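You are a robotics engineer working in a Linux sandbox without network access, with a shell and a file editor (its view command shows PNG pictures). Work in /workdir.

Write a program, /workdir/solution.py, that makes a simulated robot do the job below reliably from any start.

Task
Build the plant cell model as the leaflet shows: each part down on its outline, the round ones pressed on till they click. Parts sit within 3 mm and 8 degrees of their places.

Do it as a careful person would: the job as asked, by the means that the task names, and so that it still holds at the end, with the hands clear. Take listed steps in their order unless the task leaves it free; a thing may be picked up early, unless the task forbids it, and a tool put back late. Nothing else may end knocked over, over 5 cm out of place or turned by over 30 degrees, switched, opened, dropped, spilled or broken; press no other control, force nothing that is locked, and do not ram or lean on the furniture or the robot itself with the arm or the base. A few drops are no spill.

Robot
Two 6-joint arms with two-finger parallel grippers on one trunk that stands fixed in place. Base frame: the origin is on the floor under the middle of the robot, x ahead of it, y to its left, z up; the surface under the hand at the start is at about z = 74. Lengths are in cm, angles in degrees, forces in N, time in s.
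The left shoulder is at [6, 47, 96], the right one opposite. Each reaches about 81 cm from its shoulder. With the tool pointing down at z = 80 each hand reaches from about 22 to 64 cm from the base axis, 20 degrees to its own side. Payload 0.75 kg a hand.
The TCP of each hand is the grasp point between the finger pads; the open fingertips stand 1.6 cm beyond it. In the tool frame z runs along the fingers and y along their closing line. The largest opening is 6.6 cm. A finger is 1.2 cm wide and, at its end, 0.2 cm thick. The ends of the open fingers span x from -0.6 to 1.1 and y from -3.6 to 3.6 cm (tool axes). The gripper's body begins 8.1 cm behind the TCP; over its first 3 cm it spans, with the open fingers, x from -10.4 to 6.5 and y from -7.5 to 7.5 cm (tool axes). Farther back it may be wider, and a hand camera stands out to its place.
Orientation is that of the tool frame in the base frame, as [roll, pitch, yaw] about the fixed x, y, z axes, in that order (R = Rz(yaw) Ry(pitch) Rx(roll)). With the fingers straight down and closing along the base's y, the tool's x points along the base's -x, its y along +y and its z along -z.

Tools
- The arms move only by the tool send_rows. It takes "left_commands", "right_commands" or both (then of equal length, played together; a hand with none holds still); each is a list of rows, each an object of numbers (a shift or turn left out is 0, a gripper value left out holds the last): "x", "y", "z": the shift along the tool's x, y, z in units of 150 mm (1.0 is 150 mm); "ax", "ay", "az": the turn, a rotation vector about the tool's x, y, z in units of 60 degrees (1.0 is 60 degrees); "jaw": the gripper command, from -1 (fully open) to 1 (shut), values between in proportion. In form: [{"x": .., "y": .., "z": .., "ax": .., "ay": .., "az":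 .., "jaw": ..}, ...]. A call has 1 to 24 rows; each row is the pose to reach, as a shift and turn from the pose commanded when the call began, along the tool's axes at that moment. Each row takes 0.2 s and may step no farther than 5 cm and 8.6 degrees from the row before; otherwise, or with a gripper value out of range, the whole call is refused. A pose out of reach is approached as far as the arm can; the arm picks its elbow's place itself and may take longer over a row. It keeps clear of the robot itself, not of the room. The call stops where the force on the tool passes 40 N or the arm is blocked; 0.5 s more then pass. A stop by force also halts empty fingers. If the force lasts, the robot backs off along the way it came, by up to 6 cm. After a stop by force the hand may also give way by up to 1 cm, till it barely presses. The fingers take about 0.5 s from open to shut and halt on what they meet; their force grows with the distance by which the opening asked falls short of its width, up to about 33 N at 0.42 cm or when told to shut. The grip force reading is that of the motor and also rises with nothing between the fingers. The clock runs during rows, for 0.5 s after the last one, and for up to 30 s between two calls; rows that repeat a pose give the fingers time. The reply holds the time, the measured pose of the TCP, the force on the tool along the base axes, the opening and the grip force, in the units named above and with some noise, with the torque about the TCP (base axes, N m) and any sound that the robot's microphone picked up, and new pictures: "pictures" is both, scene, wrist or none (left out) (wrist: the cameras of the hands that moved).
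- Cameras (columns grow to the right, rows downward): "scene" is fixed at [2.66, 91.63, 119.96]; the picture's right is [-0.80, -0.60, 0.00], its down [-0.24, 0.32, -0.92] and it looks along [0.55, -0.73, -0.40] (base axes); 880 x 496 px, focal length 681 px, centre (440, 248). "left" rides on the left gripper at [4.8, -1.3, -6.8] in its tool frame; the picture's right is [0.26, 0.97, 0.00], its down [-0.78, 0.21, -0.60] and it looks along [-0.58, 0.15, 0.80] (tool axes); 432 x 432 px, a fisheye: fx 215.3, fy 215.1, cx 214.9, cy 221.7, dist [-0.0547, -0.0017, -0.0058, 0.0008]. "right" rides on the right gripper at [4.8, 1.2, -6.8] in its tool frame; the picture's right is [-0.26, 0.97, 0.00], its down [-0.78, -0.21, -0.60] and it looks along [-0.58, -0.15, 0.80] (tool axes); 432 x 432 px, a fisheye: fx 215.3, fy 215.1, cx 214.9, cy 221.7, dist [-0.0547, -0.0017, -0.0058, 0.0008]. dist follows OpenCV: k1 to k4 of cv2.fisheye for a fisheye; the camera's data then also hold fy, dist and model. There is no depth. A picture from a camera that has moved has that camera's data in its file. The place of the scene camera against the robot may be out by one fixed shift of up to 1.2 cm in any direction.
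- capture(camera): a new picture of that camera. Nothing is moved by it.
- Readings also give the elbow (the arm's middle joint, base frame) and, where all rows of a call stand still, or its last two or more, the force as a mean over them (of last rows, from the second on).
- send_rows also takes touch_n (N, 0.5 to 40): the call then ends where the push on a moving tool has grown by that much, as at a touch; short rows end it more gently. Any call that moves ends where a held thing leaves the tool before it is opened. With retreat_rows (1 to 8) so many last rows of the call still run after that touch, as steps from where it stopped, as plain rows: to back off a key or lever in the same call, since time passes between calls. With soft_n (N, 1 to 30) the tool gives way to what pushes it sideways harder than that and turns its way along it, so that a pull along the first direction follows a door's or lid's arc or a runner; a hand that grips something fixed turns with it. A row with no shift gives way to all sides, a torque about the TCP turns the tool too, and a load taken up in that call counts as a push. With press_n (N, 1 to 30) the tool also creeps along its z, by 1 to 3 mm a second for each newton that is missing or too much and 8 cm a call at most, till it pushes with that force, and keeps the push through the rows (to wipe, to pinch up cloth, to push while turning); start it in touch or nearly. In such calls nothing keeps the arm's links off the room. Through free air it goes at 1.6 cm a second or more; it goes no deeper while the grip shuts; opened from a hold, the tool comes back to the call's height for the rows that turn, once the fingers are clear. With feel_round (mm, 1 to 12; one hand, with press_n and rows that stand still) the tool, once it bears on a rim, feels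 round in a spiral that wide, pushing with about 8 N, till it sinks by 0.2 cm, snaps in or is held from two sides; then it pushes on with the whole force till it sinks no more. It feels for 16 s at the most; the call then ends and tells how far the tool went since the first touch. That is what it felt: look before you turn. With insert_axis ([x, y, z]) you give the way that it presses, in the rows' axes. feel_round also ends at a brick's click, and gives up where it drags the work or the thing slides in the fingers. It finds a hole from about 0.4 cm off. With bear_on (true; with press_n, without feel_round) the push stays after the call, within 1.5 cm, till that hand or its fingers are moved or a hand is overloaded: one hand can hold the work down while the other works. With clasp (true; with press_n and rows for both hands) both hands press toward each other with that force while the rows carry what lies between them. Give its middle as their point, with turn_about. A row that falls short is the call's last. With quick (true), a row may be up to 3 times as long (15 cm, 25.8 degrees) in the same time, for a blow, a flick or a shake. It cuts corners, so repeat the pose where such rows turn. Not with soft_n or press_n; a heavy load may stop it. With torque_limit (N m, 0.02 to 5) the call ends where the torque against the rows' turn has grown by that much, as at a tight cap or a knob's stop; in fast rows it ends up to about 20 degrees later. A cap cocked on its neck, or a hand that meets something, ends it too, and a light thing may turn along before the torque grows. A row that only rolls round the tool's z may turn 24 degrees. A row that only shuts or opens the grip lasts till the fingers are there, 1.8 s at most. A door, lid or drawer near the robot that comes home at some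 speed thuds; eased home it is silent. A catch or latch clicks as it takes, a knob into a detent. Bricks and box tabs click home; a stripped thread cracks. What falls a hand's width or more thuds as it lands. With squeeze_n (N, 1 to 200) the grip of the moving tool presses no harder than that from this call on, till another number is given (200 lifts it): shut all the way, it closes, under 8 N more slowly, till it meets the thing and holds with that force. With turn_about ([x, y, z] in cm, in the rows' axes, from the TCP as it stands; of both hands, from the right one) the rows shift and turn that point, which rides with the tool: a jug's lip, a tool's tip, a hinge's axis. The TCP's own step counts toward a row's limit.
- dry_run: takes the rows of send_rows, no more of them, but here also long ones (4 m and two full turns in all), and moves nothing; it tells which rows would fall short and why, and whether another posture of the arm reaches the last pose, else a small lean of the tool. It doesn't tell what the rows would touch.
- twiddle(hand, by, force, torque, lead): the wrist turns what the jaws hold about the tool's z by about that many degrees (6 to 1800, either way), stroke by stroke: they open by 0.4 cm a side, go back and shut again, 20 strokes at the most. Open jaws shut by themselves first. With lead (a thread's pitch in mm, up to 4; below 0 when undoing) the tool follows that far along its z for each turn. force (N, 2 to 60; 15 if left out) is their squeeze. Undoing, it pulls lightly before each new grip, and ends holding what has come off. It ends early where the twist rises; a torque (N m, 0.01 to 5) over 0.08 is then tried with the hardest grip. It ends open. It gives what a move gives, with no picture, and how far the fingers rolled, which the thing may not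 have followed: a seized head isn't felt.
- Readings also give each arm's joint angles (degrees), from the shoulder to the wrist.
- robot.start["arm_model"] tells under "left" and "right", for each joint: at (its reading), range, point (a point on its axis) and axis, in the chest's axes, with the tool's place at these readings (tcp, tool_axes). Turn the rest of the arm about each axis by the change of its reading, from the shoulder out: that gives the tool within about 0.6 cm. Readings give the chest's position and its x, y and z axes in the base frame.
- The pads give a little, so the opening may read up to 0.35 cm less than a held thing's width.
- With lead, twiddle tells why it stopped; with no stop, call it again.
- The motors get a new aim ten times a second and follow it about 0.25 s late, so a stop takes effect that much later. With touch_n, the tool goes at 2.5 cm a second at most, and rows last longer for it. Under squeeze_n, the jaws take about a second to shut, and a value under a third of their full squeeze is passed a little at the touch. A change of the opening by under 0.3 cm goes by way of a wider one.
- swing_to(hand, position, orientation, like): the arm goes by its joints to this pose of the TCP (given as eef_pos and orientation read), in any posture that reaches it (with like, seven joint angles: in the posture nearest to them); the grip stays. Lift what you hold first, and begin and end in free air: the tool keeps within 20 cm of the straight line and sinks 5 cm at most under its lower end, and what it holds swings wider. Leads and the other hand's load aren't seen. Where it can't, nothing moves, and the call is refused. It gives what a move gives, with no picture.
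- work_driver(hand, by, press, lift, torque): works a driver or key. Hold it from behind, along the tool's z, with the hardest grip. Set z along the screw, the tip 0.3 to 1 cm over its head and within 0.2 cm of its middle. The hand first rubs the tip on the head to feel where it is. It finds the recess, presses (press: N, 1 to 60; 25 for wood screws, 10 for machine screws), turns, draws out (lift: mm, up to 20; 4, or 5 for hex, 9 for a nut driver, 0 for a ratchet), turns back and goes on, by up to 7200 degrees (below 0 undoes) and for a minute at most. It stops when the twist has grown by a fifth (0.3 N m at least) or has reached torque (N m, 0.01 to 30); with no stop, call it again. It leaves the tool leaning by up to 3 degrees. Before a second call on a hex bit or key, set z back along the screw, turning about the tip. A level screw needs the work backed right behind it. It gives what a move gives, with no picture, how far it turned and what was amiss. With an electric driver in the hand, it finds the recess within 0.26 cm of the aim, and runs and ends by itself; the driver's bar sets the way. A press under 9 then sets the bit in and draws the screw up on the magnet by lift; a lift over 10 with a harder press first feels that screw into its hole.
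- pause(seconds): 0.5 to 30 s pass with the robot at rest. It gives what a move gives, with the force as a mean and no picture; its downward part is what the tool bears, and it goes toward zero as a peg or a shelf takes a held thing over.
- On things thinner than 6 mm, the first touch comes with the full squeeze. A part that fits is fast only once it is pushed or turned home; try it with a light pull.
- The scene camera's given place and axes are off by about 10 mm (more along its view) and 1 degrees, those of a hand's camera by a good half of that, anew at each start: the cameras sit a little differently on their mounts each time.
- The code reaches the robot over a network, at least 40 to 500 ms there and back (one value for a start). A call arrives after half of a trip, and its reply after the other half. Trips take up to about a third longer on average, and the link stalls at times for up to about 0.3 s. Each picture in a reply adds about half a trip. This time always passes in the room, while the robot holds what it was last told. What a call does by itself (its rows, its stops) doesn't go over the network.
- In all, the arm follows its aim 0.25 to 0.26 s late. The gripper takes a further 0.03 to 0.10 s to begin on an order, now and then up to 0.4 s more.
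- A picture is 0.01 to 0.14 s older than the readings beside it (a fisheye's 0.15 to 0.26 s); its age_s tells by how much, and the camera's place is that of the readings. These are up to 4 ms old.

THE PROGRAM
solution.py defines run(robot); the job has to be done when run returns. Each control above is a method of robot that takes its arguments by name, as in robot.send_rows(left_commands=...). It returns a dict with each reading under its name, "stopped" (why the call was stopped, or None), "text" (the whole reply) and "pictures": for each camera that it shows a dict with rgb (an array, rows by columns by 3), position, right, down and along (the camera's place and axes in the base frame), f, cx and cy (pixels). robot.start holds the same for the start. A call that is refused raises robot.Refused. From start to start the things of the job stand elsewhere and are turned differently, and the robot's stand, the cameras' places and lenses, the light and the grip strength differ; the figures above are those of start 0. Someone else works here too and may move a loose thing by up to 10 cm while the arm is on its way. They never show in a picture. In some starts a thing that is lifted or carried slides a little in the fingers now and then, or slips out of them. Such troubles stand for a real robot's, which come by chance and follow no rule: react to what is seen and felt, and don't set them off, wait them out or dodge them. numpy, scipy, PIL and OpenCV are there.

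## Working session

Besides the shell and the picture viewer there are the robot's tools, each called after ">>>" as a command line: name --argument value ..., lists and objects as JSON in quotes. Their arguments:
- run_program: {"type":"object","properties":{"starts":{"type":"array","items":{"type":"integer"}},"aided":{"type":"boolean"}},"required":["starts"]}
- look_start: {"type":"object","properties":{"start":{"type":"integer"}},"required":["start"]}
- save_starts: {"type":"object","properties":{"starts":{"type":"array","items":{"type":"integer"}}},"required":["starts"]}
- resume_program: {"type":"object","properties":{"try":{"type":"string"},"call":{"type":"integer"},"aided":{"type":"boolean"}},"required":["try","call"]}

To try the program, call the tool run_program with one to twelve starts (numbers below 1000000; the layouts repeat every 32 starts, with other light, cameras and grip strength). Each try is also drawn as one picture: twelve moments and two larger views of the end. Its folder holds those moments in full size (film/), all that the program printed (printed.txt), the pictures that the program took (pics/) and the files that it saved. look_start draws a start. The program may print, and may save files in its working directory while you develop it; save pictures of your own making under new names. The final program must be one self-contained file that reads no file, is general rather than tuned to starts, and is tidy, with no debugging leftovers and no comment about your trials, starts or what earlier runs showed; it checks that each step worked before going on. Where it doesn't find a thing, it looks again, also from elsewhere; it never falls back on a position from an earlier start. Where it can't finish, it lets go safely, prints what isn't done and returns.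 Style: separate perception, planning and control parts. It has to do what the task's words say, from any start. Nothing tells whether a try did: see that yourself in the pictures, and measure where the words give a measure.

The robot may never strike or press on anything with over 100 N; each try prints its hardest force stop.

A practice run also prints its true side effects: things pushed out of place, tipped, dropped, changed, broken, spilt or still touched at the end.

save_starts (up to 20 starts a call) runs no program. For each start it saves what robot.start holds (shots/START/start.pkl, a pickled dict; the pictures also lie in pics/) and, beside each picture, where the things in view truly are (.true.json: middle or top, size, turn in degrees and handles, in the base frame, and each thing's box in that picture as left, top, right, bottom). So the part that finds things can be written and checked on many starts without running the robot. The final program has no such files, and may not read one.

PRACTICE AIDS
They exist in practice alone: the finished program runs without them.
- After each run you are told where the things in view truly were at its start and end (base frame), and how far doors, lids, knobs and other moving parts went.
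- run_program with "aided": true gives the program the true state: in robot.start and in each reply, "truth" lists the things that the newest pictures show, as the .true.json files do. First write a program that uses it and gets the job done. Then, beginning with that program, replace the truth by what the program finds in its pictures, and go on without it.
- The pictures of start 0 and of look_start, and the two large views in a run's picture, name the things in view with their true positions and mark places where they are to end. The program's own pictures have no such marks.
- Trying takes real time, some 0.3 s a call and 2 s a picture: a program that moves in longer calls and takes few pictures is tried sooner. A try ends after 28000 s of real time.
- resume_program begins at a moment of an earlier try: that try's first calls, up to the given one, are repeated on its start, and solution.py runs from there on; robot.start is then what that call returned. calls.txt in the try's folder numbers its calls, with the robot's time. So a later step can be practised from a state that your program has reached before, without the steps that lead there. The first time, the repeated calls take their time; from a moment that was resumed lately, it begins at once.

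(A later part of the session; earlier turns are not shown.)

```bash
cd /workdir && cat src/38_terrain.py src/40_bench.py src/50_kin.py
```

```text
# ======================================================================
# Perception: the table
# ======================================================================

class Terrain:
    """A map of the table from above, without the kit: its heights, and where a part could be set down."""

    SCALE = 4.0
    CORNER = np.array([10.0, -80.0])
    SIZE = (85, 160)
    TRAY_HALF = np.array([12.5, 10.5, 0.0])
    TRAY_FLOOR, TRAY_RIM, TRAY_RIM_WIDTH = 0.6, 1.0, 0.8
    CLUTTER_SLOPE = 2.5

    def __init__(self, views, base, parts):
        x, y = (corner + np.arange(size * self.SCALE) / self.SCALE for corner, size in zip(self.CORNER, self.SIZE))
        self.points = np.stack(np.broadcast_arrays(x[:, None], y[None], TABLE_Z + 0.7), -1)
        seen, wood, paleness = np.sum([self._survey(view) for view in views], axis=0, dtype=np.float32)
        loose, spanned = np.zeros((2, *seen.shape), np.float32)
        for part in parts:
            self.paint(loose, part.footprint(1.2), 1)
        self.paint(spanned, np.vstack([base_corners(base)] + [part.footprint(3.0) for part in parts]), 1)
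        beside_base = off_base(base, self.points)
        clutter = np.uint8((wood < 0.4 * seen) & (loose == 0) & (beside_base > 1.5))
        for operation, size in ((cv2.MORPH_OPEN, 5), (cv2.MORPH_CLOSE, 13)):
            clutter = cv2.morphologyEx(clutter, operation, np.ones((size, size)))
        self.heights = TABLE_Z + self.CLUTTER_SLOPE * self.depth_within(clutter)
        self.level = (spanned > 0) & (seen > 0) & (clutter == 0)
        paleness = np.where((wood > 0) & (clutter == 0) & (beside_base > 0), paleness / np.maximum(wood, 1), -0.05)
        for tray in self._trays(np.float32(paleness), 1 - loose, spanned):
            outside = self._off_tray(tray, self.points)
            rim = (outside < 0) & (outside > -self.TRAY_RIM_WIDTH)
            self.heights[outside < 0] = TABLE_Z + np.where(rim, self.TRAY_RIM, self.TRAY_FLOOR)[outside < 0]
            self.level &= ~rim

    def _survey(self, view):
        """Which cells a view shows, which of them are wood, and how pale that wood is."""
        eye = view.pose[:3, 3]
        tint, seen = view.from_above(view.tint, self.points)
        seen &= np.linalg.norm(self.points[..., :2] - eye[:2], axis=-1) < 1.5 * (eye[2] - TABLE_Z)
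        seen = cv2.erode(np.uint8(seen), np.ones((5, 5))) > 0
        tint = cv2.GaussianBlur(tint, (0, 0), 1.0)
        wood = seen & is_wood(tint)
        return seen, wood, wood * np.clip(tint @ (-1, 1, 0.15), -0.12, 0.15)

    def _off_tray(self, tray, points):
        return (abs(carry(inverse(tray), points)) - self.TRAY_HALF)[..., :2].max(-1)

    def _trays(self, paleness, valid, area):
        """The poses of the wooden trays, which are paler than the table, with their middles in an area."""
        patch = level_grid((0, 0), 18, 0, self.SCALE).transpose(1, 0, 2)
        yaws, contrasts = np.arange(-90, 90, 5), []
        for yaw in yaws:
            outside = self._off_tray(level_frame(0, 0, 0, yaw), patch)
            inner, outer = (cv2.filter2D(paleness * valid, -1, band) / (cv2.filter2D(valid, -1, band) + 1)
                            for band in (np.float32(abs(outside - half) < abs(half)) for half in (-1.5, 0.6)))
            contrasts.append((inner - outer) * area)
        contrasts, trays = np.array(contrasts), []
        while contrasts.max() > 0.07:
            index, row, column = np.unravel_index(contrasts.argmax(), contrasts.shape)
            trays.append(level_frame(*self.points[row, column], yaws[index]))
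            contrasts[:, np.linalg.norm(self.points - trays[-1][:3, 3], axis=-1) < 26] = 0
        return trays

    def depth_within(self, mask):
        return cv2.distanceTransform(np.uint8(mask), cv2.DIST_L2, 5) / self.SCALE

    def paint(self, image, points, value):
        """Raises a map to a value within the convex hull of points."""
        cells = np.round((points[:, 1::-1] - self.CORNER[::-1]) * self.SCALE * 16).astype(np.int32)
        layer = cv2.fillConvexPoly(np.zeros_like(image), cv2.convexHull(cells), float(value), shift=4)
        np.maximum(image, layer, out=image)

    def at(self, image, points):
        cells = np.round((points[..., :2] - self.CORNER) * self.SCALE).astype(int)
        return image[np.clip(cells[..., 0], 0, image.shape[0] - 1), np.clip(cells[..., 1], 0, image.shape[1] - 1)]
# ======================================================================
# Perception: what is known of the table
# ======================================================================

@dataclass
class Bench:
    """The cell base, the slots that hold their parts, the sightings of loose parts, and those that didn't last."""
    base: np.ndarray
    terrain: Terrain = None
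    parts: list = field(default_factory=list)
    placed: list = field(default_factory=list)
    vanished: list = field(default_factory=list)
    upset: set = field(default_factory=set)

    @property
    def open_slots(self):
        return [slot for slot in SLOTS if slot not in self.placed]

    @property
    def placed_parts(self):
        return [Part(slot.kind, self.base @ slot.pose) for slot in self.placed]

    def ground(self, point):
        """The height at which a part would stand at that point."""
        if off_base(self.base, point) < 0:
            return FLOOR_Z + max((part.kind.height for part in self.placed_parts if part.bears(point)), default=0)
        if self.terrain is None:
            return TABLE_Z + Terrain.TRAY_FLOOR / 2
        return min(self.terrain.at(self.terrain.heights, point), TABLE_Z + Terrain.TRAY_FLOOR)

    def wanted(self, kind):
        return sum(slot.kind == kind for slot in self.open_slots)

    def loose(self, kind):
        """The surest sightings of a kind, as many as the model still needs."""
        sightings = [part for part in self.parts if part.kind == kind]
        return sorted(sightings, key=lambda part: -part.sureness)[:self.wanted(kind)]

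    def sure(self, kind):
        return [part for part in self.loose(kind) if part.sureness > 0.5]

    @property
    def loose_parts(self):
        return [part for kind in KINDS for part in self.loose(kind)]

    def reopen(self, slot):
        """Counts a slot's part as loose again."""
        self.placed.remove(slot)
        self.parts.append(Part(slot.kind, self.base @ slot.pose))

    def update(self, view, kinds=KINDS, aim=None):
        """Takes in what a view shows of the loose parts, and doubts those that it should show and doesn't."""
        kinds = [kind for kind in kinds if self.wanted(kind)]
        missed = [part for part in self.parts if part is aim or (part.kind in kinds and shows(view, part))]
        for seen in PartFinder(view, self.ground, self.upset).find(kinds, missed):
            if seen.among(self.placed_parts, 1):
                continue
            part = seen.among(self.parts, 2)
            if not part:
                seen.failed_grips = (seen.among(self.vanished, 2) or seen).failed_grips
                self.parts.append(seen)
                continue
            if seen.sureness > part.sureness - 0.25 or part in missed:
                part.move_to(seen.pose)
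            part.sureness = min(max(part.sureness, seen.sureness) + 0.15 * min(part.sureness, seen.sureness), 1)
            missed = [other for other in missed if other is not part]
        for part in missed:
            part.sureness *= 0.5
        self.vanished += [part for part in missed if part.sureness < 0.3]
        self.parts = [part for part in distinct(self.parts) if part.sureness >= 0.3]

    def confirm(self, part, view):
        """Whether a view that is aimed at a part shows it about where it was."""
        part.sureness = min(part.sureness, 0.55)
        self.update(view, [part.kind], aim=part)
        return part in self.parts
# ======================================================================
# The arms' geometry and its calibration
# ======================================================================

class Kinematics:
    """One arm's geometry as its motors read it."""

    def __init__(self, model, chest):
        upright, points, axes, limits = np.eye(4), [], [], []
        for angle, point, axis, span in zip(model["at"], model["point"], model["axis"], model["range"]):
            if any(axis):
                points.append(carry(upright, point) + chest)
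                axes.append(np.round(upright[:3, :3] @ axis))
                limits.append(span)
                upright = upright @ self._about(np.array(point), -angle * unit(np.array(axis)))
        self.points, self.axes, self.limits = np.array(points), np.array(axes), np.array(limits)
        self.tip = carry(upright, model["tcp"]) + chest
        self.shoulder = self.points[1]
        upper = self.points[2] - self.shoulder
        self.upper_arm, self.crank = np.hypot(upper[0], upper[2]), bearing((upper[2], upper[0]))
        self.forearm = self.points[4, 2] - self.points[2, 2]
        self.hand = self.tip[2] - self.points[4, 2]

    @staticmethod
    def _about(point, vector):
        axes = turn(vector)
        return frame(point - axes @ point, axes)

    def chain(self, joints):
        """The tool's pose, and a point and the axis of each joint."""
        pose, points, axes = np.eye(4), [], []
        for angle, point, axis in zip(joints, self.points, self.axes):
            points.append(carry(pose, point))
            axes.append(pose[:3, :3] @ axis)
            pose = pose @ self._about(point, angle * axis)
        return pose @ frame(self.tip), np.array(points), np.array(axes)

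    def forward(self, joints):
        return self.chain(joints)[0]

    def wrist(self, pose):
        """From the shoulder to the wrist."""
        return pose[..., :3, 3] - self.hand * pose[..., :3, 2] - self.shoulder

    def inverse(self, pose):
        """Joint angles of a pose, or of a stack of poses, elbow up; the arm stretches toward a pose out of reach."""
        x, y, z = np.moveaxis(self.wrist(pose), -1, 0)
        a, b = self.upper_arm, self.forearm
        bend = np.arccos(np.clip((x * x + y * y + z * z - a * a - b * b) / (2 * a * b), -1, 0.985))
        waist, lift = bearing((x, y)), bearing((z, np.hypot(x, y))) - bearing((a + b * np.cos(bend), b * np.sin(bend)))
        forearm = tool_axes(waist, 180 - lift - np.degrees(bend))
        rest = np.moveaxis(np.swapaxes(forearm, -1, -2) @ pose[..., :3, :3], (-2, -1), (0, 1))
        hand = bearing(rest[:2, 2]), bearing((rest[2, 2], np.hypot(*rest[:2, 2]))), bearing((-rest[2, 0], rest[2, 1]))
        return np.stack([waist, lift - self.crank, np.degrees(bend) + self.crank, *hand], -1) * self.axes.sum(1)

    def jacobian(self, joints):
        """Shift (cm) and turn (degrees) of the tool per degree of each joint."""
        pose, points, axes = self.chain(joints)
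        return np.c_[np.radians(np.cross(axes, pose[:3, 3] - points)), axes].T

    def leverage(self, joints):
        """The lever of the hand's weight about each joint, about 1 when stretched out."""
        pose, points, axes = self.chain(joints)
        middle = pose[:3, 3] - self.hand / 2 * pose[:3, 2]
        return (np.cross(middle - points, (0, 0, -1)) * axes).sum(1) / (1, 50, 30, 10, 10, 10)


class ArmModel:
    """Where a hand and its camera truly are for given readings: joint offsets, sag and the camera's seat."""

    SPREAD = np.r_[1.5, 1.0, 1.0, 3.0, 2.0, 3.0,
                   1e-3, 0.4, 0.4, 0.5, 0.5, 1e-3,
                   0.5, 0.5, 0.9, 0.6, 0.6, 0.6]

    def __init__(self, kinematics, mount):
        self.kinematics, self.given_mount = kinematics, mount
        self.values = np.zeros(len(self.SPREAD))

    @property
    def mount(self):
        return self.given_mount @ twist(self.values[12:])

    @property
    def offsets(self):
        return self.values[:6]

    def bias(self, joints):
        return self.offsets + self.values[6:12] * self.kinematics.leverage(joints)

    def tool(self, joints):
        return self.kinematics.forward(joints + self.bias(joints))

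    def camera(self, joints):
        return self.tool(joints) @ self.mount

    def joints(self, tool):
        true = self.kinematics.inverse(tool)
        return true - self.bias(true)


class Calibration:
    """Fits the arms' models to sights of the cell base, which lies level on the table."""

    def __init__(self, models):
        self.models = models
        self.sights = []
        self.series = 0

    def add_sight(self, model, joints, base_in_camera):
        self.sights.append((model, joints, model.kinematics.leverage(joints), base_in_camera, self.series))

    def note_base_moved(self):
        self.series += 1

    def _misses(self, all_values):
        values_of = dict(zip(self.models, np.split(all_values, len(self.models))))
        misses, groups = [], {}
        for model, joints, leverage, base_in_camera, series in self.sights:
            values = values_of[model]
            tool = model.kinematics.forward(joints + values[:6] + values[6:12] * leverage)
            base = tool @ model.given_mount @ twist(values[12:]) @ base_in_camera
            misses += [(base[2, 3] - FLOOR_Z) / 0.12, *(np.degrees(base[:2, 2]) / 0.25)]
            groups.setdefault(series, []).append(base)
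        for bases in groups.values():
            places = np.array([[*base[:2, 3], yaw_of(inverse(bases[0]) @ base)] for base in bases])
            misses += list(((places - places.mean(0)) / (0.15, 0.15, 0.35)).ravel())
        return np.array(misses)

    def solve(self):
        values = np.concatenate([model.values for model in self.models])
        spread = np.tile(ArmModel.SPREAD, len(self.models))
        for tolerance in (20, 4, 2):
            misses = self._misses(values)
            jacobian = np.stack([self._misses(values + 1e-4 * step) - misses for step in np.eye(len(values))], 1) * 1e4
            trust = 1 / (1 + np.square(misses / tolerance))
            normal = jacobian.T @ (jacobian * trust[:, None]) + np.diag(spread ** -2)
            values = values - np.linalg.solve(normal, jacobian.T @ (trust * misses) + values / spread ** 2)
        for model, part in zip(self.models, np.split(values, len(self.models))):
            model.values = part
```

```bash
cd /workdir && cat src/60_plan.py
```

```text
# ======================================================================
# Planning
# ======================================================================

TILTS = np.array([-20, -10, 0, 10, 15, 20, 25, 30, 35, 40, 45, 50, 55])
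HEADINGS = np.arange(0, 360, 15)
HOP_COST = 3.0


class Obstacles:
    """Height maps of all that a hand must keep clear of, but for the part that it handles."""

    BODY = np.array([[x, y, -8.1] for x in (-10.4, -6, -2, 2.5, 6.5) for y in (-7, -3.5, 0, 3.5, 7)] + [[5.5, 0, -6.3]])
    FINGER = np.array([[x, y, Fingers.TIP - depth] for depth in (0, 0.6, 1.3, 2.2, 3.4, 4.8)
                       for x in (-0.17 - 0.36 * depth, 0.3, 0.82 + 0.2 * depth)
                       for y in (0.1 * depth, 0.18 + 0.44 * depth)])

    def __init__(self, bench, without=None):
        terrain = self.terrain = bench.terrain
        inside = -off_base(bench.base, terrain.points)
        self.kit = np.float32((FLOOR_Z + RIM_HEIGHT * (inside < RIM_WIDTH)) * (inside > 0))
        for part in bench.parts + bench.placed_parts:
            if part is not without:
                terrain.paint(self.kit, part.footprint(), part.body[:, 2].max())
        self.kit_grown, self.terrain_grown = (cv2.dilate(heights, np.ones((15, 15)))
                                              for heights in (self.kit, terrain.heights))
        self.rims = cv2.dilate(terrain.heights, cv2.getStructuringElement(cv2.MORPH_ELLIPSE, (5, 5)))

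    def _sinks(self, heights, tools, points):
        """How deep the points of each tool pose sink into a height map."""
        placed = points @ np.swapaxes(tools[..., :3, :3], -1, -2) + tools[..., None, :3, 3]
        return (self.terrain.at(heights, placed) - placed[..., 2]).max(-1)

    def _fingers(self, gap):
        finger = self.FINGER + (0, gap / 2, 0)
        return np.vstack([finger, finger * (1, -1, 1)])

    def cost(self, tools, gaps=()):
        """The cost of coming near things with the hand's body and, at the given gaps, with its fingers."""
        checks = [(self.kit_grown, self.BODY, 0.8, 5), (self.terrain_grown, self.BODY, 0.5, 1)]
        if len(gaps):
            fingers = np.vstack([self._fingers(gap) for gap in gaps])
            checks += [(self.kit, fingers, 0.1, 10), (self.terrain.heights, fingers, 0.15, 10), (self.rims, fingers, 0.3, 3)]
        return sum(weight * np.maximum(self._sinks(heights, tools, points) + margin, 0)
                   for heights, points, margin, weight in checks)

    def headroom(self, tools, gap, load=np.zeros((0, 3))):
        """How far the hand, with the points of its load, stays above everything along a path of tool poses."""
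        points = np.vstack([self.BODY, self._fingers(gap), load])
        return -self._sinks(np.maximum(self.kit_grown, self.terrain_grown), tools, points).max()

    def free_spots(self, radius, keep_clear=None):
        """Places on bare, level ground with that much room all round."""
        terrain, taken = self.terrain, np.float32(self.kit > 0)
        if keep_clear is not None:
            terrain.paint(taken, keep_clear, 1)
        free = (terrain.depth_within(terrain.level) > radius + 1) & (terrain.depth_within(taken == 0) > radius + 2.5)
        spots = np.dstack([terrain.points[..., :2], terrain.heights])
        return spots[::8, ::8][free[::8, ::8]]


def beam_clearance(tools):
    """How far the hand stays from the beam that carries the arms along the table's near edge."""
    corners = np.array([[x, y, -8.1] for x in (-10.4, 6.5) for y in (-7, 7)] + [[5.5, 0, -6.3], [0, 5, -3], [0, -5, -3]])
    x, z = (tools[..., axis, :3] @ corners.T + tools[..., axis, 3:] for axis in (0, 2))
    return np.hypot(np.maximum(x - 14, 0), np.maximum(z - 77, 0)).min(-1) - 5


def strain(arm, tools):
    """The cost of an arm's posture at tool poses and just above them; infinite where it can't work."""
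    kinematics, costs = arm.kinematics, []
    for poses in (tools, raised(tools, 4)):
        joints = kinematics.inverse(poses) - arm.model.offsets
        stretch, roll, bend = np.linalg.norm(kinematics.wrist(poses), axis=-1), abs(joints[..., 3]), joints[..., 4]
        leeway = np.minimum(joints - kinematics.limits[:, 0], kinematics.limits[:, 1] - joints)
        fits = ((leeway > (5, 1, 5, 5, 5, 8)).all(-1) & (bend > 9) & (roll < 105)
                & (stretch < kinematics.upper_arm + kinematics.forearm - 0.6))
        awkward = [np.maximum(stretch - 55, 0) / 4, np.maximum(32 - stretch, 0) / 6, roll / 100,
                   np.maximum(28 - bend, 0) / 14, np.maximum(60 - leeway[..., 5], 0) / 60,
                   np.maximum(6 - leeway[..., 1], 0) / 2]
        costs.append(np.where(fits, np.square(awkward).sum(0), np.inf))
    return np.maximum(*costs) + np.square(tilt_of(tools) / 35) + np.square(np.maximum(2.5 - beam_clearance(tools), 0))


def strain_at_slot(arm, tools):
    """Fitting a part asks for a more upright hand than taking it."""
    return 1.5 * strain(arm, tools) + np.square(np.maximum(tilt_of(tools) - 22, 0) / 8)


def grips(height, headings, tilts):
    """Tool poses, in the frame of a thing's foot, that grip its middle with the fingertips at that height."""
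    axes, angle = tool_axes(headings, tilts), np.radians(tilts)
    rise = height + (Fingers.TIP - GRIP_POINT[2]) * np.cos(angle) + 0.5 * abs(np.sin(angle))
    return frame(np.multiply.outer(rise, (0, 0, 1)) - axes @ GRIP_POINT, axes)


def width_across(kind, skew):
    """A part's width between fingers whose heading is skewed against its length."""
    ring = oval(kind.length / 2, kind.width / 2, kind.power, 96)[0] @ level_axes(skew)
    return 2 * abs(ring[abs(ring[:, 0]) < 1.0, 1]).max()


def repeats(tools, height, failed_grips):
    """How often the fingers have failed along about the same line and at about the same height."""
    return sum(np.exp(-np.square(wrap(heading_of(tools) - heading, 180) / 25) - np.square((height - level) / 0.5))
               for heading, level in failed_grips)


def fitting_yaws(kind):
    return HEADINGS if kind.round else np.array([0, 180])


@dataclass
class Pick:
    """A way to take a part: the tool's pose in the part's frame, the fingertips' height, and how wide to open."""
    cost: float
    arm: object
    part: Part
    grip: np.ndarray
    height: float
    gap: float


@dataclass
class Put:
    """A way to put a held part down: its pose in the room, on its slot or on a spot of the table."""
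    cost: float
    pose: np.ndarray
    on_slot: bool


class Route:
    """The cheapest ways to bring a part to its slot, set down and taken anew on the way where one grip won't do.

    Costs are tabled by arm, by hold (across the part, or by its ends) and by the hand's tilt.
    """

    def __init__(self, arms, bench, slot, part=None, pull=None):
        """Given a pull of the base, the part is only taken out of its way."""
        kind = self.kind = slot.kind
        self.arms, self.pull = arms, pull
        self.obstacles = Obstacles(bench, without=part)
        self.goal = shifted(bench.base, (-pull.distance if pull else 0, 0, 0)) @ slot.pose
        self.holds = (0,) if kind.round or kind.length > WIDEST_GAP - 0.8 else (0, 90)
        helds = inverse(grips(kind.grip_height, np.array(self.holds)[:, None], TILTS))
        self.direct = np.array([[self._cost_at_slot(arm, held).min(0) for held in helds] for arm in arms])

    @property
    def _goals(self):
        return self.goal @ frame(axes=level_axes(fitting_yaws(self.kind)))

    def _cost_at_slot(self, arm, helds):
        """For each way round that fits the slot, the cost of each of a stack of holds."""
        tools, by_ends = self._goals[:, None] @ inverse(helds), not self.kind.round and abs(helds[0, 1, 0]) > 0.7
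        cost = strain_at_slot(arm, tools) + 5 * by_ends
        gap = (self.kind.length if by_ends else self.kind.width) + 0.8
        return cost if self.pull else cost + self.obstacles.cost(tools, [gap])

    def _cost_at_spots(self, arm, tools):
        cost = strain(arm, tools)
        cost[cost < np.inf] += self.obstacles.cost(tools[cost < np.inf])
        return cost

    @staticmethod
    def _lean_cost(lean):
        """A part let go on the table at a slight lean settles by itself."""
        return np.where(abs(lean) <= 16, np.square(lean / 9), np.inf)

    @cached_property
    def spots(self):
        return self.obstacles.free_spots(self.kind.length / 2, self.pull.swept if self.pull else None)

    @cached_property
    def _by_spots(self):
        """The cost to go of a part that lies at each spot in each yaw, and of a held one that is first set down."""
        tools = frame(self.spots)[:, None, None] @ grips(self.kind.grip_height, HEADINGS[:, None], TILTS)
        alike = len(fitting_yaws(self.kind))
        costs = np.array([self._cost_at_spots(arm, tools) for arm in self.arms])
        costs = costs.reshape(len(self.arms), len(self.spots), alike, len(HEADINGS) // alike, len(TILTS)).min(2)
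        costs = np.stack([np.roll(costs, -hold // HEADINGS[1], 2) + hold / 90 for hold in self.holds], 1)
        held, leaning = self.direct, self._lean_cost(TILTS[:, None] - TILTS)
        for _ in range(3):
            lying = HOP_COST + (costs + np.minimum(held, self.direct)[:, :, None, None]).min((0, 1, 4))
            held = ((costs + lying[..., None]).min((2, 3), initial=np.inf)[:, :, None] + leaning).min(3)
        return np.tile(lying, alike), held

    def _picks(self, part, onward, short=0.0):
        """The best grips of each sort; a short grip takes the part nearer to the hand than its middle."""
        kind = self.kind
        skews = (0,) if kind.round else (0, -15, 15, -30, 30, -45, 45, 75, 90, 105)
        for skew, (height, height_cost) in itertools.product(skews, kind.grip_heights):
            width, hold = width_across(kind, skew), int(skew > 45)
            if width > WIDEST_GAP - 0.6 or hold >= len(self.holds):
                continue
            choices = grips(height, skew + fitting_yaws(kind)[:, None], TILTS)
            choices = shifted(choices, short * unit(choices[..., :3, 0] * (1, 1, 0)))
            tools = part.pose @ choices
            extra = height_cost + hold + np.square((skew - 90 * hold) / 12) + 2 * repeats(tools, height, part.failed_grips)
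            by_arm = [strain(arm, tools) + extra + rest[hold] for arm, rest in zip(self.arms, onward)]
            for room, room_cost in ((2.0, 0), (1.1, 0.7)):
                gap = min(width + room, WIDEST_GAP)
                crowding = self.obstacles.cost(tools, np.linspace(width, gap, 3)) + room_cost
                for arm, costs in zip(self.arms, by_arm + crowding):
                    yield Pick(costs.min(), arm, part, choices[best_of(costs)], height, gap)

    def pick(self, part, favourite=None):
        """The best way to take the part; the arm that is at work already is slightly favoured."""
        def cheapest(onward, short=0.0):
            return min(self._picks(part, onward, short), key=lambda pick: pick.cost - 0.3 * (pick.arm is favourite))

        if not self.pull:
            pick = cheapest(self.direct)
            if pick.cost < self.direct.min() + HOP_COST + 1:
                return pick
        by_spot = self._by_spots[1]
        pick = cheapest(by_spot if self.pull else np.minimum(by_spot, self.direct))
        for short in np.linspace(0.3, 0.45 + (self.kind.length - self.kind.width) / 2, 3):
            if pick.cost == np.inf:
                pick = cheapest(by_spot, short)
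        return pick

    def put(self, arm, held, onto_slot):
        """The best place for the part that an arm holds, with the pose held in its tool."""
        best = Put(np.inf, self.goal, True)
        if onto_slot and not self.pull:
            costs = self._cost_at_slot(arm, held[None])
            best = Put(costs.min(), self._goals[costs.argmin()], True)
        if best.cost < self.direct.min() + HOP_COST or not len(self.spots):
            return best
        for lean in (0, -6, 6, -11, 11, -16, 16):
            axes = turn(lean * held[1, :3])
            rest = frame((0, 0, -(SHAPES[self.kind].cloud @ axes[2]).min()), axes)
            poses = frame(self.spots[:, None], level_axes(HEADINGS)) @ rest
            costs = (self._cost_at_spots(arm, poses @ inverse(held)) + self._by_spots[0] + self._lean_cost(lean)
                     + 0.02 * apart(poses, arm.tool))
            if costs.min() < best.cost:
                best = Put(costs.min(), poses[best_of(costs)], False)
        return best


def best_of(costs):
    return np.unravel_index(costs.argmin(), costs.shape)


@dataclass
class Pull:
    """A way to draw the cell base nearer by its rim; grip is the tool's pose in the base's frame."""
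    cost: float
    distance: float
    arm: object = None
    grip: np.ndarray = None
    swept: np.ndarray = None
    blockers: list = ()


class PullPlanner:
    """Weighs drawing the cell base toward the robot, for slots that the arms reach only at a slant or not at all."""

    NEAREST = 23.0
    GAP = 2.6

    def __init__(self, arms, bench):
        self.arms, self.bench = arms, bench

    def _effort(self, base):
        """Roughly what the open slots would cost with the base at that pose."""
        total = 0
        for kind in KINDS:
            slots = [slot for slot in self.bench.open_slots if slot.kind == kind]
            if slots:
                costs = rough_costs(self.arms, base, slots, self.bench.loose(kind))
                total += costs[linear_sum_assignment(costs)].sum()
        return total

    def _rim_grips(self):
        """Grips on the near rim, with a cost that grows with their distance from the line of the pull."""
        base = self.bench.base
        corners = np.c_[octagon(*np.subtract(BASE_HALF, RIM_WIDTH / 2), BASE_CORNER - 0.3 * RIM_WIDTH), np.zeros(8)]
        feet = np.array([frame(a + share * (b - a), level_axes(bearing(b - a)))
                         for a, b in zip(corners, np.roll(corners, -1, 0))
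                         for share in np.linspace(0, 1, int(np.linalg.norm(b - a) / 1.3) + 1)[1:-1]])
        offsets = feet[:, :3, 3] @ base[:3, :3].T
        near = (offsets[:, 0] < 0) & (abs(offsets[:, 1]) < 6)
        choices = feet[near, None, None] @ grips(0.15, np.array([[0], [180]]), TILTS[TILTS <= 30])
        return choices, np.square(offsets[near, 1] / 2.5)[:, None, None] + self._crowding(base @ choices)

    def _crowding(self, tools):
        return Obstacles(replace(self.bench, parts=[])).cost(tools, [self.GAP])

    def best(self):
        bench, terrain = self.bench, self.bench.terrain
        corners, (choices, grip_costs) = base_corners(bench.base), self._rim_grips()
        pulls = [Pull(self._effort(bench.base), 0.0)]
        for distance in np.arange(corners[:, 0].min() - self.NEAREST, 3, -2.0):
            end = shifted(bench.base, (-distance, 0, 0))
            swept = np.vstack([corners, base_corners(end)])
            area = np.zeros(terrain.heights.shape, np.float32)
            terrain.paint(area, swept, 1)
            if (terrain.heights[area > 0] > TABLE_Z + 2).any():
                continue
            room = terrain.depth_within(area == 0)
            blockers = [part for part in bench.loose_parts
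                        if terrain.at(room, part.body).min() < 2.2 and off_base(bench.base, part.middle) > 0]
            effort = self._effort(end) + 1.3 * HOP_COST * (1 + len(blockers)) + 0.1 * distance
            for arm in self.arms:
                costs = grip_costs + np.maximum(*(strain(arm, base @ choices) for base in (bench.base, end)))
                pulls.append(Pull(effort + costs.min(), distance, arm, choices[best_of(costs)], swept, blockers))
        return min(pulls, key=lambda pull: pull.cost)


def rough_costs(arms, base, slots, parts):
    """What each of some slots would cost with each of some parts of their kind, leaving obstacles aside."""
    def by_tilt(measure, pose):
        kind = slots[0].kind
        tools = pose @ grips(kind.grip_height, fitting_yaws(kind)[:, None], TILTS)
        return np.array([measure(arm, tools).min(0) for arm in arms])

    costs = np.zeros((len(slots), len(parts)))
    takes = [by_tilt(strain, part.pose) for part in parts]
    for row, slot in enumerate(slots):
        put = by_tilt(strain_at_slot, base @ slot.pose)
        for column, (part, take) in enumerate(zip(parts, takes)):
            reach = np.array([np.linalg.norm((part.middle - arm.kinematics.shoulder)[:2]) for arm in arms])
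            by_spot = put.min(1) + 1.5 * HOP_COST + np.clip(reach - 50, 0, 25) / 3
            costs[row, column] = min((take + put).min(), by_spot.min(), 100)
    return costs


def choose_part(arms, bench, slot):
    """The loose part that suits a slot best, given the other open slots of its kind; first one that lies on the base."""
    parts = bench.sure(slot.kind) or bench.loose(slot.kind)
    parts = [part for part in parts if off_base(bench.base, part.middle) < 0] or parts
    slots = [slot] + [other for other in bench.open_slots if other.kind == slot.kind and other != slot]
    return parts[linear_sum_assignment(rough_costs(arms, bench.base, slots[:len(parts)], parts))[1][0]]
```

```bash
cd /workdir && cat src/70_arm.py src/80_skills.py
```

```text
# ======================================================================
# Control: one arm
# ======================================================================

@dataclass
class Shot:
    """A hand camera's picture with the readings that go with it."""
    arm: object
    rgb: np.ndarray
    joints: np.ndarray
    gap: float

    def view(self, base):
        model = self.arm.model
        return View(self.rgb, self.arm.lens, model.camera(self.joints), Fingers(model.mount, self.gap), base)


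class Arm:
    """Moves one hand between true poses, allowing for the sag and friction of its joints."""

    SAG = np.array([0.0, 1.49, 0.34, 0.35, 0.15, 0.0])
    FRICTION = np.array([0.15, 0.35, 0.24, 0.18, 0.28, 0.18])
    LOADED_FRICTION = np.array([0.0, 0.9, 0.24, 0.0, 0.0, 0.0])
    ROWS_PER_CALL = 24

    def __init__(self, robot, side):
        start, picture = robot.start, robot.start["pictures"][side]
        self.robot, self.side, self.outward = robot, side, 1 if side == "left" else -1
        self.kinematics = Kinematics(start["arm_model"][side], np.array(start["chest position"]))
        self.lens = Lens(picture)
        self.last_sound, self.trim = None, np.zeros(6)
        self._note(start)
        left, _, right = np.linalg.svd(np.array([picture["right"], picture["down"], picture["along"]]).T)
        self.model = ArmModel(self.kinematics, inverse(self.read_pose) @ frame(picture["position"], left @ right))
        self.aim, self.aim_known = self.read_pose, False

    def _note(self, reply):
        axes = Rotation.from_euler("xyz", reply[self.side + "_orientation"], degrees=True).as_matrix()
        self.read_pose = frame(reply[self.side + "_eef_pos"], axes)
        self.joints = self.kinematics.inverse(self.read_pose)
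        angles = np.delete(reply[self.side + "_joint angles"], 2)
        if angles[2] < 35 or angles[4] < 8:
            self.joints = angles
        self.gap = reply[self.side + "_finger_gap"]
        self.stopped = reply.get("stopped") or next((key for key in reply if "out of reach" in key), None)
        self.last_sound = reply.get("heard") or self.last_sound

    @property
    def tool(self):
        return self.model.tool(self.joints)

    @property
    def camera(self):
        return self.model.camera(self.joints)

    def heading_to(self, point):
        return bearing(point[:2] - self.kinematics.shoulder[:2])

    def shoot(self):
        return Shot(self, self.robot.capture(camera=self.side)["pictures"][self.side]["rgb"], self.joints, self.gap)

    def _sag(self, joints):
        leverage = self.kinematics.leverage(joints)
        return self.SAG * leverage + self.trim, self.FRICTION + self.LOADED_FRICTION * abs(leverage)

    def _play(self, commands, gap=None, **options):
        """Sends commanded joint angles as rows; False if the robot stopped on the way."""
        poses = []
        for pose in map(self.kinematics.forward, commands):
            last = poses[-1] if poses else self.aim
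            step = twist_of(inverse(last) @ pose)
            count = int(max(np.linalg.norm(step[:3]) / 4.8, np.linalg.norm(step[3:]) / 8.4)) + 1
            poses += [last @ twist(step * k / count) for k in range(1, count + 1)]
        for first in range(0, len(poses), self.ROWS_PER_CALL):
            batch = poses[first:first + self.ROWS_PER_CALL]
            if not self._send([twist_of(inverse(self.aim) @ pose) for pose in batch], gap, **options):
                return False
            self.aim = batch[-1]
        return True

    def _send(self, steps, gap=None, **options):
        rows = [dict(zip(("x", "y", "z", "ax", "ay", "az"), (step / (15, 15, 15, 60, 60, 60)).tolist())) for step in steps]
        if gap is not None:
            rows = [dict(row, jaw=float(np.clip(1 - 2 * gap / WIDEST_GAP, -1, 1))) for row in rows]
        return self._call(self.robot.send_rows, **{self.side + "_commands": rows}, **options)

    def _call(self, control, **arguments):
        try:
            self._note(control(**arguments))
        except self.robot.Refused as refusal:
            self.stopped = str(refusal)
            return False
        if self.stopped:
            self._lose_aim()
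        return not self.stopped

    def _lose_aim(self):
        """After a stop or a press, the commanded pose is known only roughly."""
        self.aim, self.aim_known = self.kinematics.forward(self.joints - self._sag(self.joints)[0]), False

    def follow(self, path, gap=None, free=False):
        """Goes through joint angles, each joint led by its friction, and eases the lead off at the end.

        In free air, what is left over trims the next commands.
        """
        commands, last, lead = [], self.joints, 0
        for joints in path:
            sag, friction = self._sag(joints)
            lead = lead if joints is last else friction * np.clip((joints - last) / 0.04, -1, 1)
            commands.append(joints - sag + lead)
            last = joints
        commands += commands[-1:] * 2 + [last - sag]
        idle = np.ptp([self.joints, *path], axis=0) < 1e-6
        arrived = self._play(np.where(idle, self.kinematics.inverse(self.aim), commands), gap)
        if arrived and free:
            self.trim = np.clip(self.trim + 0.4 * np.clip(self.joints - last, -0.5, 0.5), -0.8, 0.8)
        return arrived

    def line(self, start, end, step):
        shift, swing = end[:3, 3] - start[:3, 3], turn_of(end[:3, :3] @ start[:3, :3].T)
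        count = int(max(np.linalg.norm(shift) / step, np.linalg.norm(swing) / 7.5)) + 1
        return [self.model.joints(frame(start[:3, 3] + shift * k / count, turn(swing * k / count) @ start[:3, :3]))
                for k in range(1, count + 1)]

    def move(self, pose, step=1.5, free=False):
        return self.follow(self.line(self.tool, pose, step), free=free)

    def _rates(self, point):
        """Shift of a point of the tool, and turn of the tool, per degree of each joint."""
        jacobian = self.kinematics.jacobian(self.joints)
        return jacobian[:3] + np.radians(np.cross(jacobian[3:].T, self.tool[:3, :3] @ point)).T, jacobian[3:]

    def _creep(self, change, distance, free=False):
        return self.follow([self.joints + share * change for share in np.linspace(0, 1, int(distance / 0.3) + 2)[1:]], free=free)

    def nudge(self, pose, point, free=True):
        """Brings a point of the tool to where a pose nearby has it, by the joints that move most finely."""
        tool, (shifts, swings) = self.tool, self._rates(point)
        shift, swing = carry(pose, point) - carry(tool, point), turn_of(pose[:3, :3] @ tool[:3, :3].T)
        for used in ([3, 4, 5], [1, 3, 4, 5], [0, 1, 4, 5]):
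            change = np.zeros(6)
            change[used] = np.linalg.lstsq(np.vstack([5 * shifts[:2], shifts[2], swings[2]])[:, used],
                                           np.r_[5 * shift[:2], shift[2], swing[2]], rcond=None)[0]
            if abs(shifts[2] @ change - shift[2]) < 0.1 and np.linalg.norm(swings @ change - swing) < 1.5:
                return self._creep(change, np.linalg.norm(shift), free)
        return self.move(pose, 0.4, free)

    def sinking_way(self, point):
        """The line, per cm of height, on which the shoulder alone moves a point of the tool."""
        way = self._rates(point)[0][:, 1]
        return way / way[2]

    def sink(self, point, depth):
        """Lowers a point of the tool by the shoulder alone, so that friction can't bend its way."""
        return self._creep(-depth / self._rates(point)[0][2, 1] * np.eye(6)[1], depth)

    def settle(self, pose, point, tolerance, tries=5):
        """Brings a point of the tool into place, within a tolerance as seen from above."""
        for _ in range(tries):
            miss = carry(pose, point) - carry(self.tool, point)
            if np.linalg.norm(miss * (1, 1, 0.4)) < tolerance:
                break
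            if not (self.nudge(pose, point) if np.linalg.norm(miss) < 0.6 else self.move(pose, 0.8, free=True)):
                return False
        return True

    def arc(self, start, end):
        """Tool poses from one to another by way of the joints, with the height on a straight ramp."""
        first, last = self.model.joints(start), self.model.joints(end)
        count = int(max(np.linalg.norm(end[:3, 3] - start[:3, 3]) / 3.5, abs(last - first).max() / 7.0)) + 1
        shares = np.linspace(0, 1, count + 1)
        poses = np.array([self.model.tool(first + share * (last - first)) for share in shares])
        poses[:, 2, 3] = start[2, 3] + shares * (end[2, 3] - start[2, 3])
        return poses

    def travel(self, goal, height, gap=None):
        """Rises to a clear height, goes over and comes straight down to the goal."""
        up, over = (raised(end, max(height - end[2, 3], 0)) for end in (self.tool, goal))
        if not self.aim_known:
            self.move(raised(up, 1))
            self.swing(self.tool)
        path = self.line(self.tool, up, 1.8)
        path += path[-1:] + [self.model.joints(pose) for pose in self.arc(up, over)[1:]]
        if over[2, 3] > goal[2, 3] + 0.2:
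            path += path[-1:] + self.line(over, goal, 1.8)
        self.trim = self.trim / 2
        if self.follow(path, gap, free=True):
            return True
        if "out of reach" in self.stopped and self.tool[2, 3] > height - 1.5:
            self.move(raised(self.tool, 5))
            return self.swing(raised(over, 5)) and self.follow(self.line(self.tool, goal, 1.8), gap)
        return False

    def swing(self, pose):
        """Goes by the joints through free air; afterwards the commanded pose is known again."""
        joints = self.model.joints(pose)
        command = joints - self.SAG * self.kinematics.leverage(joints)
        aim = self.kinematics.forward(command)
        angles = Rotation.from_matrix(aim[:3, :3]).as_euler("xyz", degrees=True)
        if self._call(self.robot.swing_to, hand=self.side, position=aim[:3, 3].tolist(), orientation=angles.tolist(),
                      like=np.insert(command, 2, 0).tolist()):
            self.aim, self.aim_known, self.trim = aim, True, np.zeros(6)
        return not self.stopped

    def feel_in(self, force):
        """Presses straight down, and feels round for the way in if the load doesn't sink at once."""
        down = self.read_pose[:3, :3].T @ (0, 0, -1)
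        self._send([np.zeros(6)], press_n=force, feel_round=5, insert_axis=down.tolist())
        self._lose_aim()

    def grip(self, gap, squeeze=200):
        return self._send([np.zeros(6)], gap, squeeze_n=squeeze)


# ======================================================================
# Control: looking round
# ======================================================================

class Setback(Exception):
    """A step didn't work; what is known of the table has been brought up to date."""


class Hands:
    """Both arms at the table: one works while the other waits aside."""

    def __init__(self, robot):
        self.arms = [Arm(robot, "right"), Arm(robot, "left")]
        self.bench = Bench(level_frame(48, 0, FLOOR_Z, 0))
        self.tracker = BaseTracker()
        self.active = None

    @staticmethod
    def _parking(arm):
        return frame((30, 42 * arm.outward, 97), tool_axes(0))

    def wake(self):
        for arm in self.arms:
            arm.swing(raised(arm.tool, 2))
        self.active = self.arms[1]

    def park(self):
        if self.active:
            self.go(self.active, self._parking(self.active), WIDEST_GAP)
            self.active = None

    def try_go(self, arm, goal, gap=None, load=np.zeros((0, 3))):
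        """Takes a hand to a pose, over all that is known to be in the way; False if it was stopped."""
        if arm is not self.active:
            self.park()
            self.active = arm
        height = 85.0
        if self.bench.terrain:
            height = max(min(arm.tool[2, 3], goal[2, 3]), 80.0)
            path = arm.arc(*(raised(end, max(height - end[2, 3], 0)) for end in (arm.tool, goal)))
            path[:, 2, 3] = height
            height += np.clip(1.3 - Obstacles(self.bench).headroom(path, gap or arm.gap, load), 0, 12)
        return arm.travel(goal, height, gap)

    def go(self, arm, goal, gap=None, load=np.zeros((0, 3))):
        if not self.try_go(arm, goal, gap, load):
            raise Setback(f"the {arm.side} hand was stopped on its way")

    def look(self, arm):
        return arm.shoot().view(self.bench.base)

    def see_base(self, view, anew=False):
        """The base's pose as a view shows it, or None."""
        fit = (self.tracker.discover if anew else self.tracker.locate)(view, self.bench.placed)
        if fit is None:
            return None
        view.base = self.bench.base = levelled(view.pose @ fit.pose, FLOOR_Z)
        return view.pose @ fit.pose

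    def find_base(self, arm, load=None):
        """The base's pose, seen from where the hand is or else from higher up."""
        for lookout in (None, (44, 14, 94), (44, 0, 94), (50, 28, 94)):
            if lookout:
                place = np.multiply(lookout, (1, arm.outward, 1))
                self.try_go(arm, frame(place, tool_axes(arm.heading_to(place), 10)))
            view = self.look(arm)
            if load:
                view.cover(carry(load.pose, SHAPES[load.kind].cloud))
            base = self.see_base(view)
            if base is not None:
                return base
        raise Setback("the cell base wasn't found")

    def look_at(self, point, swivel=0.0):
        """A close view of a point on the table, from as near above it as an arm comes."""
        arm = self.active if self.active and abs(point[1]) < 8 else self.arms[int(point[1] > 0)]
        heading = arm.heading_to(point)
        for back in range(0, 40, 2):
            place = (*(point - back * heading_vector(heading))[:2], max(point[2] + 6, 83))
            tool = frame(place, tool_axes(heading + swivel, min(back, 20)))
            if strain(arm, tool) + Obstacles(self.bench).cost(tool, [WIDEST_GAP]) < 4:
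                break
        self.go(arm, tool, WIDEST_GAP)
        return self.look(arm)


class Survey:
    """Finds the cell base, calibrates both arms on it, and maps the table."""

    STATIONS = ((38, 10, -15), (54, 22, 10), (62, 44, 10), (38, 46, -15))
    CALIBRATION_VIEWS = ((-70, 0, 84), (0, 0, 90), (0, 30, 85), (100, 0, 84), (150, -20, 86),
                         (45, 30, 84), (-45, 30, 84), (0, 15, 83), (125, -25, 85))

    def __init__(self, hands):
        self.hands, self.bench = hands, hands.bench
        self.calibration = Calibration([arm.model for arm in hands.arms])

    def _tour(self, arm, height=95.0, heading=0.0):
        for x, y, tilt in self.STATIONS:
            if self.hands.try_go(arm, frame((x, y * arm.outward, height), tool_axes(heading * arm.outward, tilt))):
                yield arm.shoot()

    def _find_base(self, shots):
        return any(self.hands.see_base(shot.view(self.bench.base), anew=True) is not None for shot in shots)

    def _calibrate(self, arm):
        """Sights the base in several postures of the arm."""
        sighted = 0
        for swivel, tilt, height in self.CALIBRATION_VIEWS:
            heading = arm.heading_to(self.bench.base[:3, 3])
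            tool = frame((*self.bench.base[:2, 3], height), tool_axes(heading + swivel * arm.outward, tilt))
            tool = shifted(tool, -4 * heading_vector(heading))
            while np.linalg.norm(arm.kinematics.wrist(tool)) > 57:
                tool = shifted(tool, -heading_vector(heading))
            if sighted == 5 or not self.hands.try_go(arm, tool):
                continue
            shot = arm.shoot()
            fit = self.hands.tracker.locate(shot.view(self.bench.base), [])
            if fit and fit.hits > 220:
                if apart(arm.model.camera(shot.joints) @ fit.pose, self.bench.base) > (6, 3, 1.5, 1.5, 1.5)[sighted]:
                    self.calibration.note_base_moved()
                self.calibration.add_sight(arm.model, shot.joints, fit.pose)
                self.calibration.solve()
                self.bench.base = levelled(arm.model.camera(shot.joints) @ fit.pose, FLOOR_Z)
                sighted += 1

    def run(self):
        right, left = self.hands.arms
        shots = list(self._tour(right)) + list(self._tour(left))
        others = (shot for heading in (-35, 35) for arm in (left, right) for shot in self._tour(arm, 90, heading))
        if not self._find_base(itertools.chain(shots, others)):
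            raise Setback("the cell base wasn't found")
        for arm in (left, right):
            self._calibrate(arm)
        views = [shot.view(self.bench.base) for shot in shots]
        for view in views:
            self.bench.update(view)
        self.bench.terrain = Terrain(views, self.bench.base, self.bench.loose_parts)

    def _search_views(self, kind):
        """Views of where parts of a kind were last seen, then of the whole table, then of the cell base."""
        unsure = [part for part in self.bench.vanished + self.bench.parts if part.kind == kind and part.sureness <= 0.5]
        for part in unsure[:-4:-1]:
            yield from (self.hands.look_at(part.middle, swivel) for swivel in (0, 50, -50))
        for height, heading in ((92, -25), (88, 25)):
            for arm in sorted(self.hands.arms, key=lambda arm: arm is not self.hands.active):
                yield from (shot.view(self.bench.base) for shot in self._tour(arm, height, heading))
        yield from (self.hands.look_at(corner) for corner in base_corners(self.bench.base))

    def look_for(self, kind, count):
        """Looks round until so many loose parts of a kind are surely known, or there is nowhere left to look."""
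        views = self._search_views(kind)
        while len(self.bench.sure(kind)) < count and (view := next(views, None)):
            self.bench.update(view)

    def inspect(self):
        """Looks the model over, and opens the slots again on which the parts plainly don't sit."""
        doubts = dict.fromkeys(self.bench.placed, 0)
        for swivel in (0, 0, 40, -40, 0, 70, -70):
            if not doubts:
                return
            view = self.hands.look_at((self.bench.base @ min(doubts, key=doubts.get).pose)[:3, 3], swivel)
            base = self.hands.see_base(view)
            for slot in [] if base is None else [slot for slot in doubts if shows(view, Part(slot.kind, base @ slot.pose))]:
                doubts[slot] += 1
                if seat_support(view, slot.kind, base @ slot.pose) > (0.35 if slot.kind.round else 0.6):
                    del doubts[slot]
        for slot in [slot for slot, count in doubts.items() if count > 2]:
            self.bench.reopen(slot)
```

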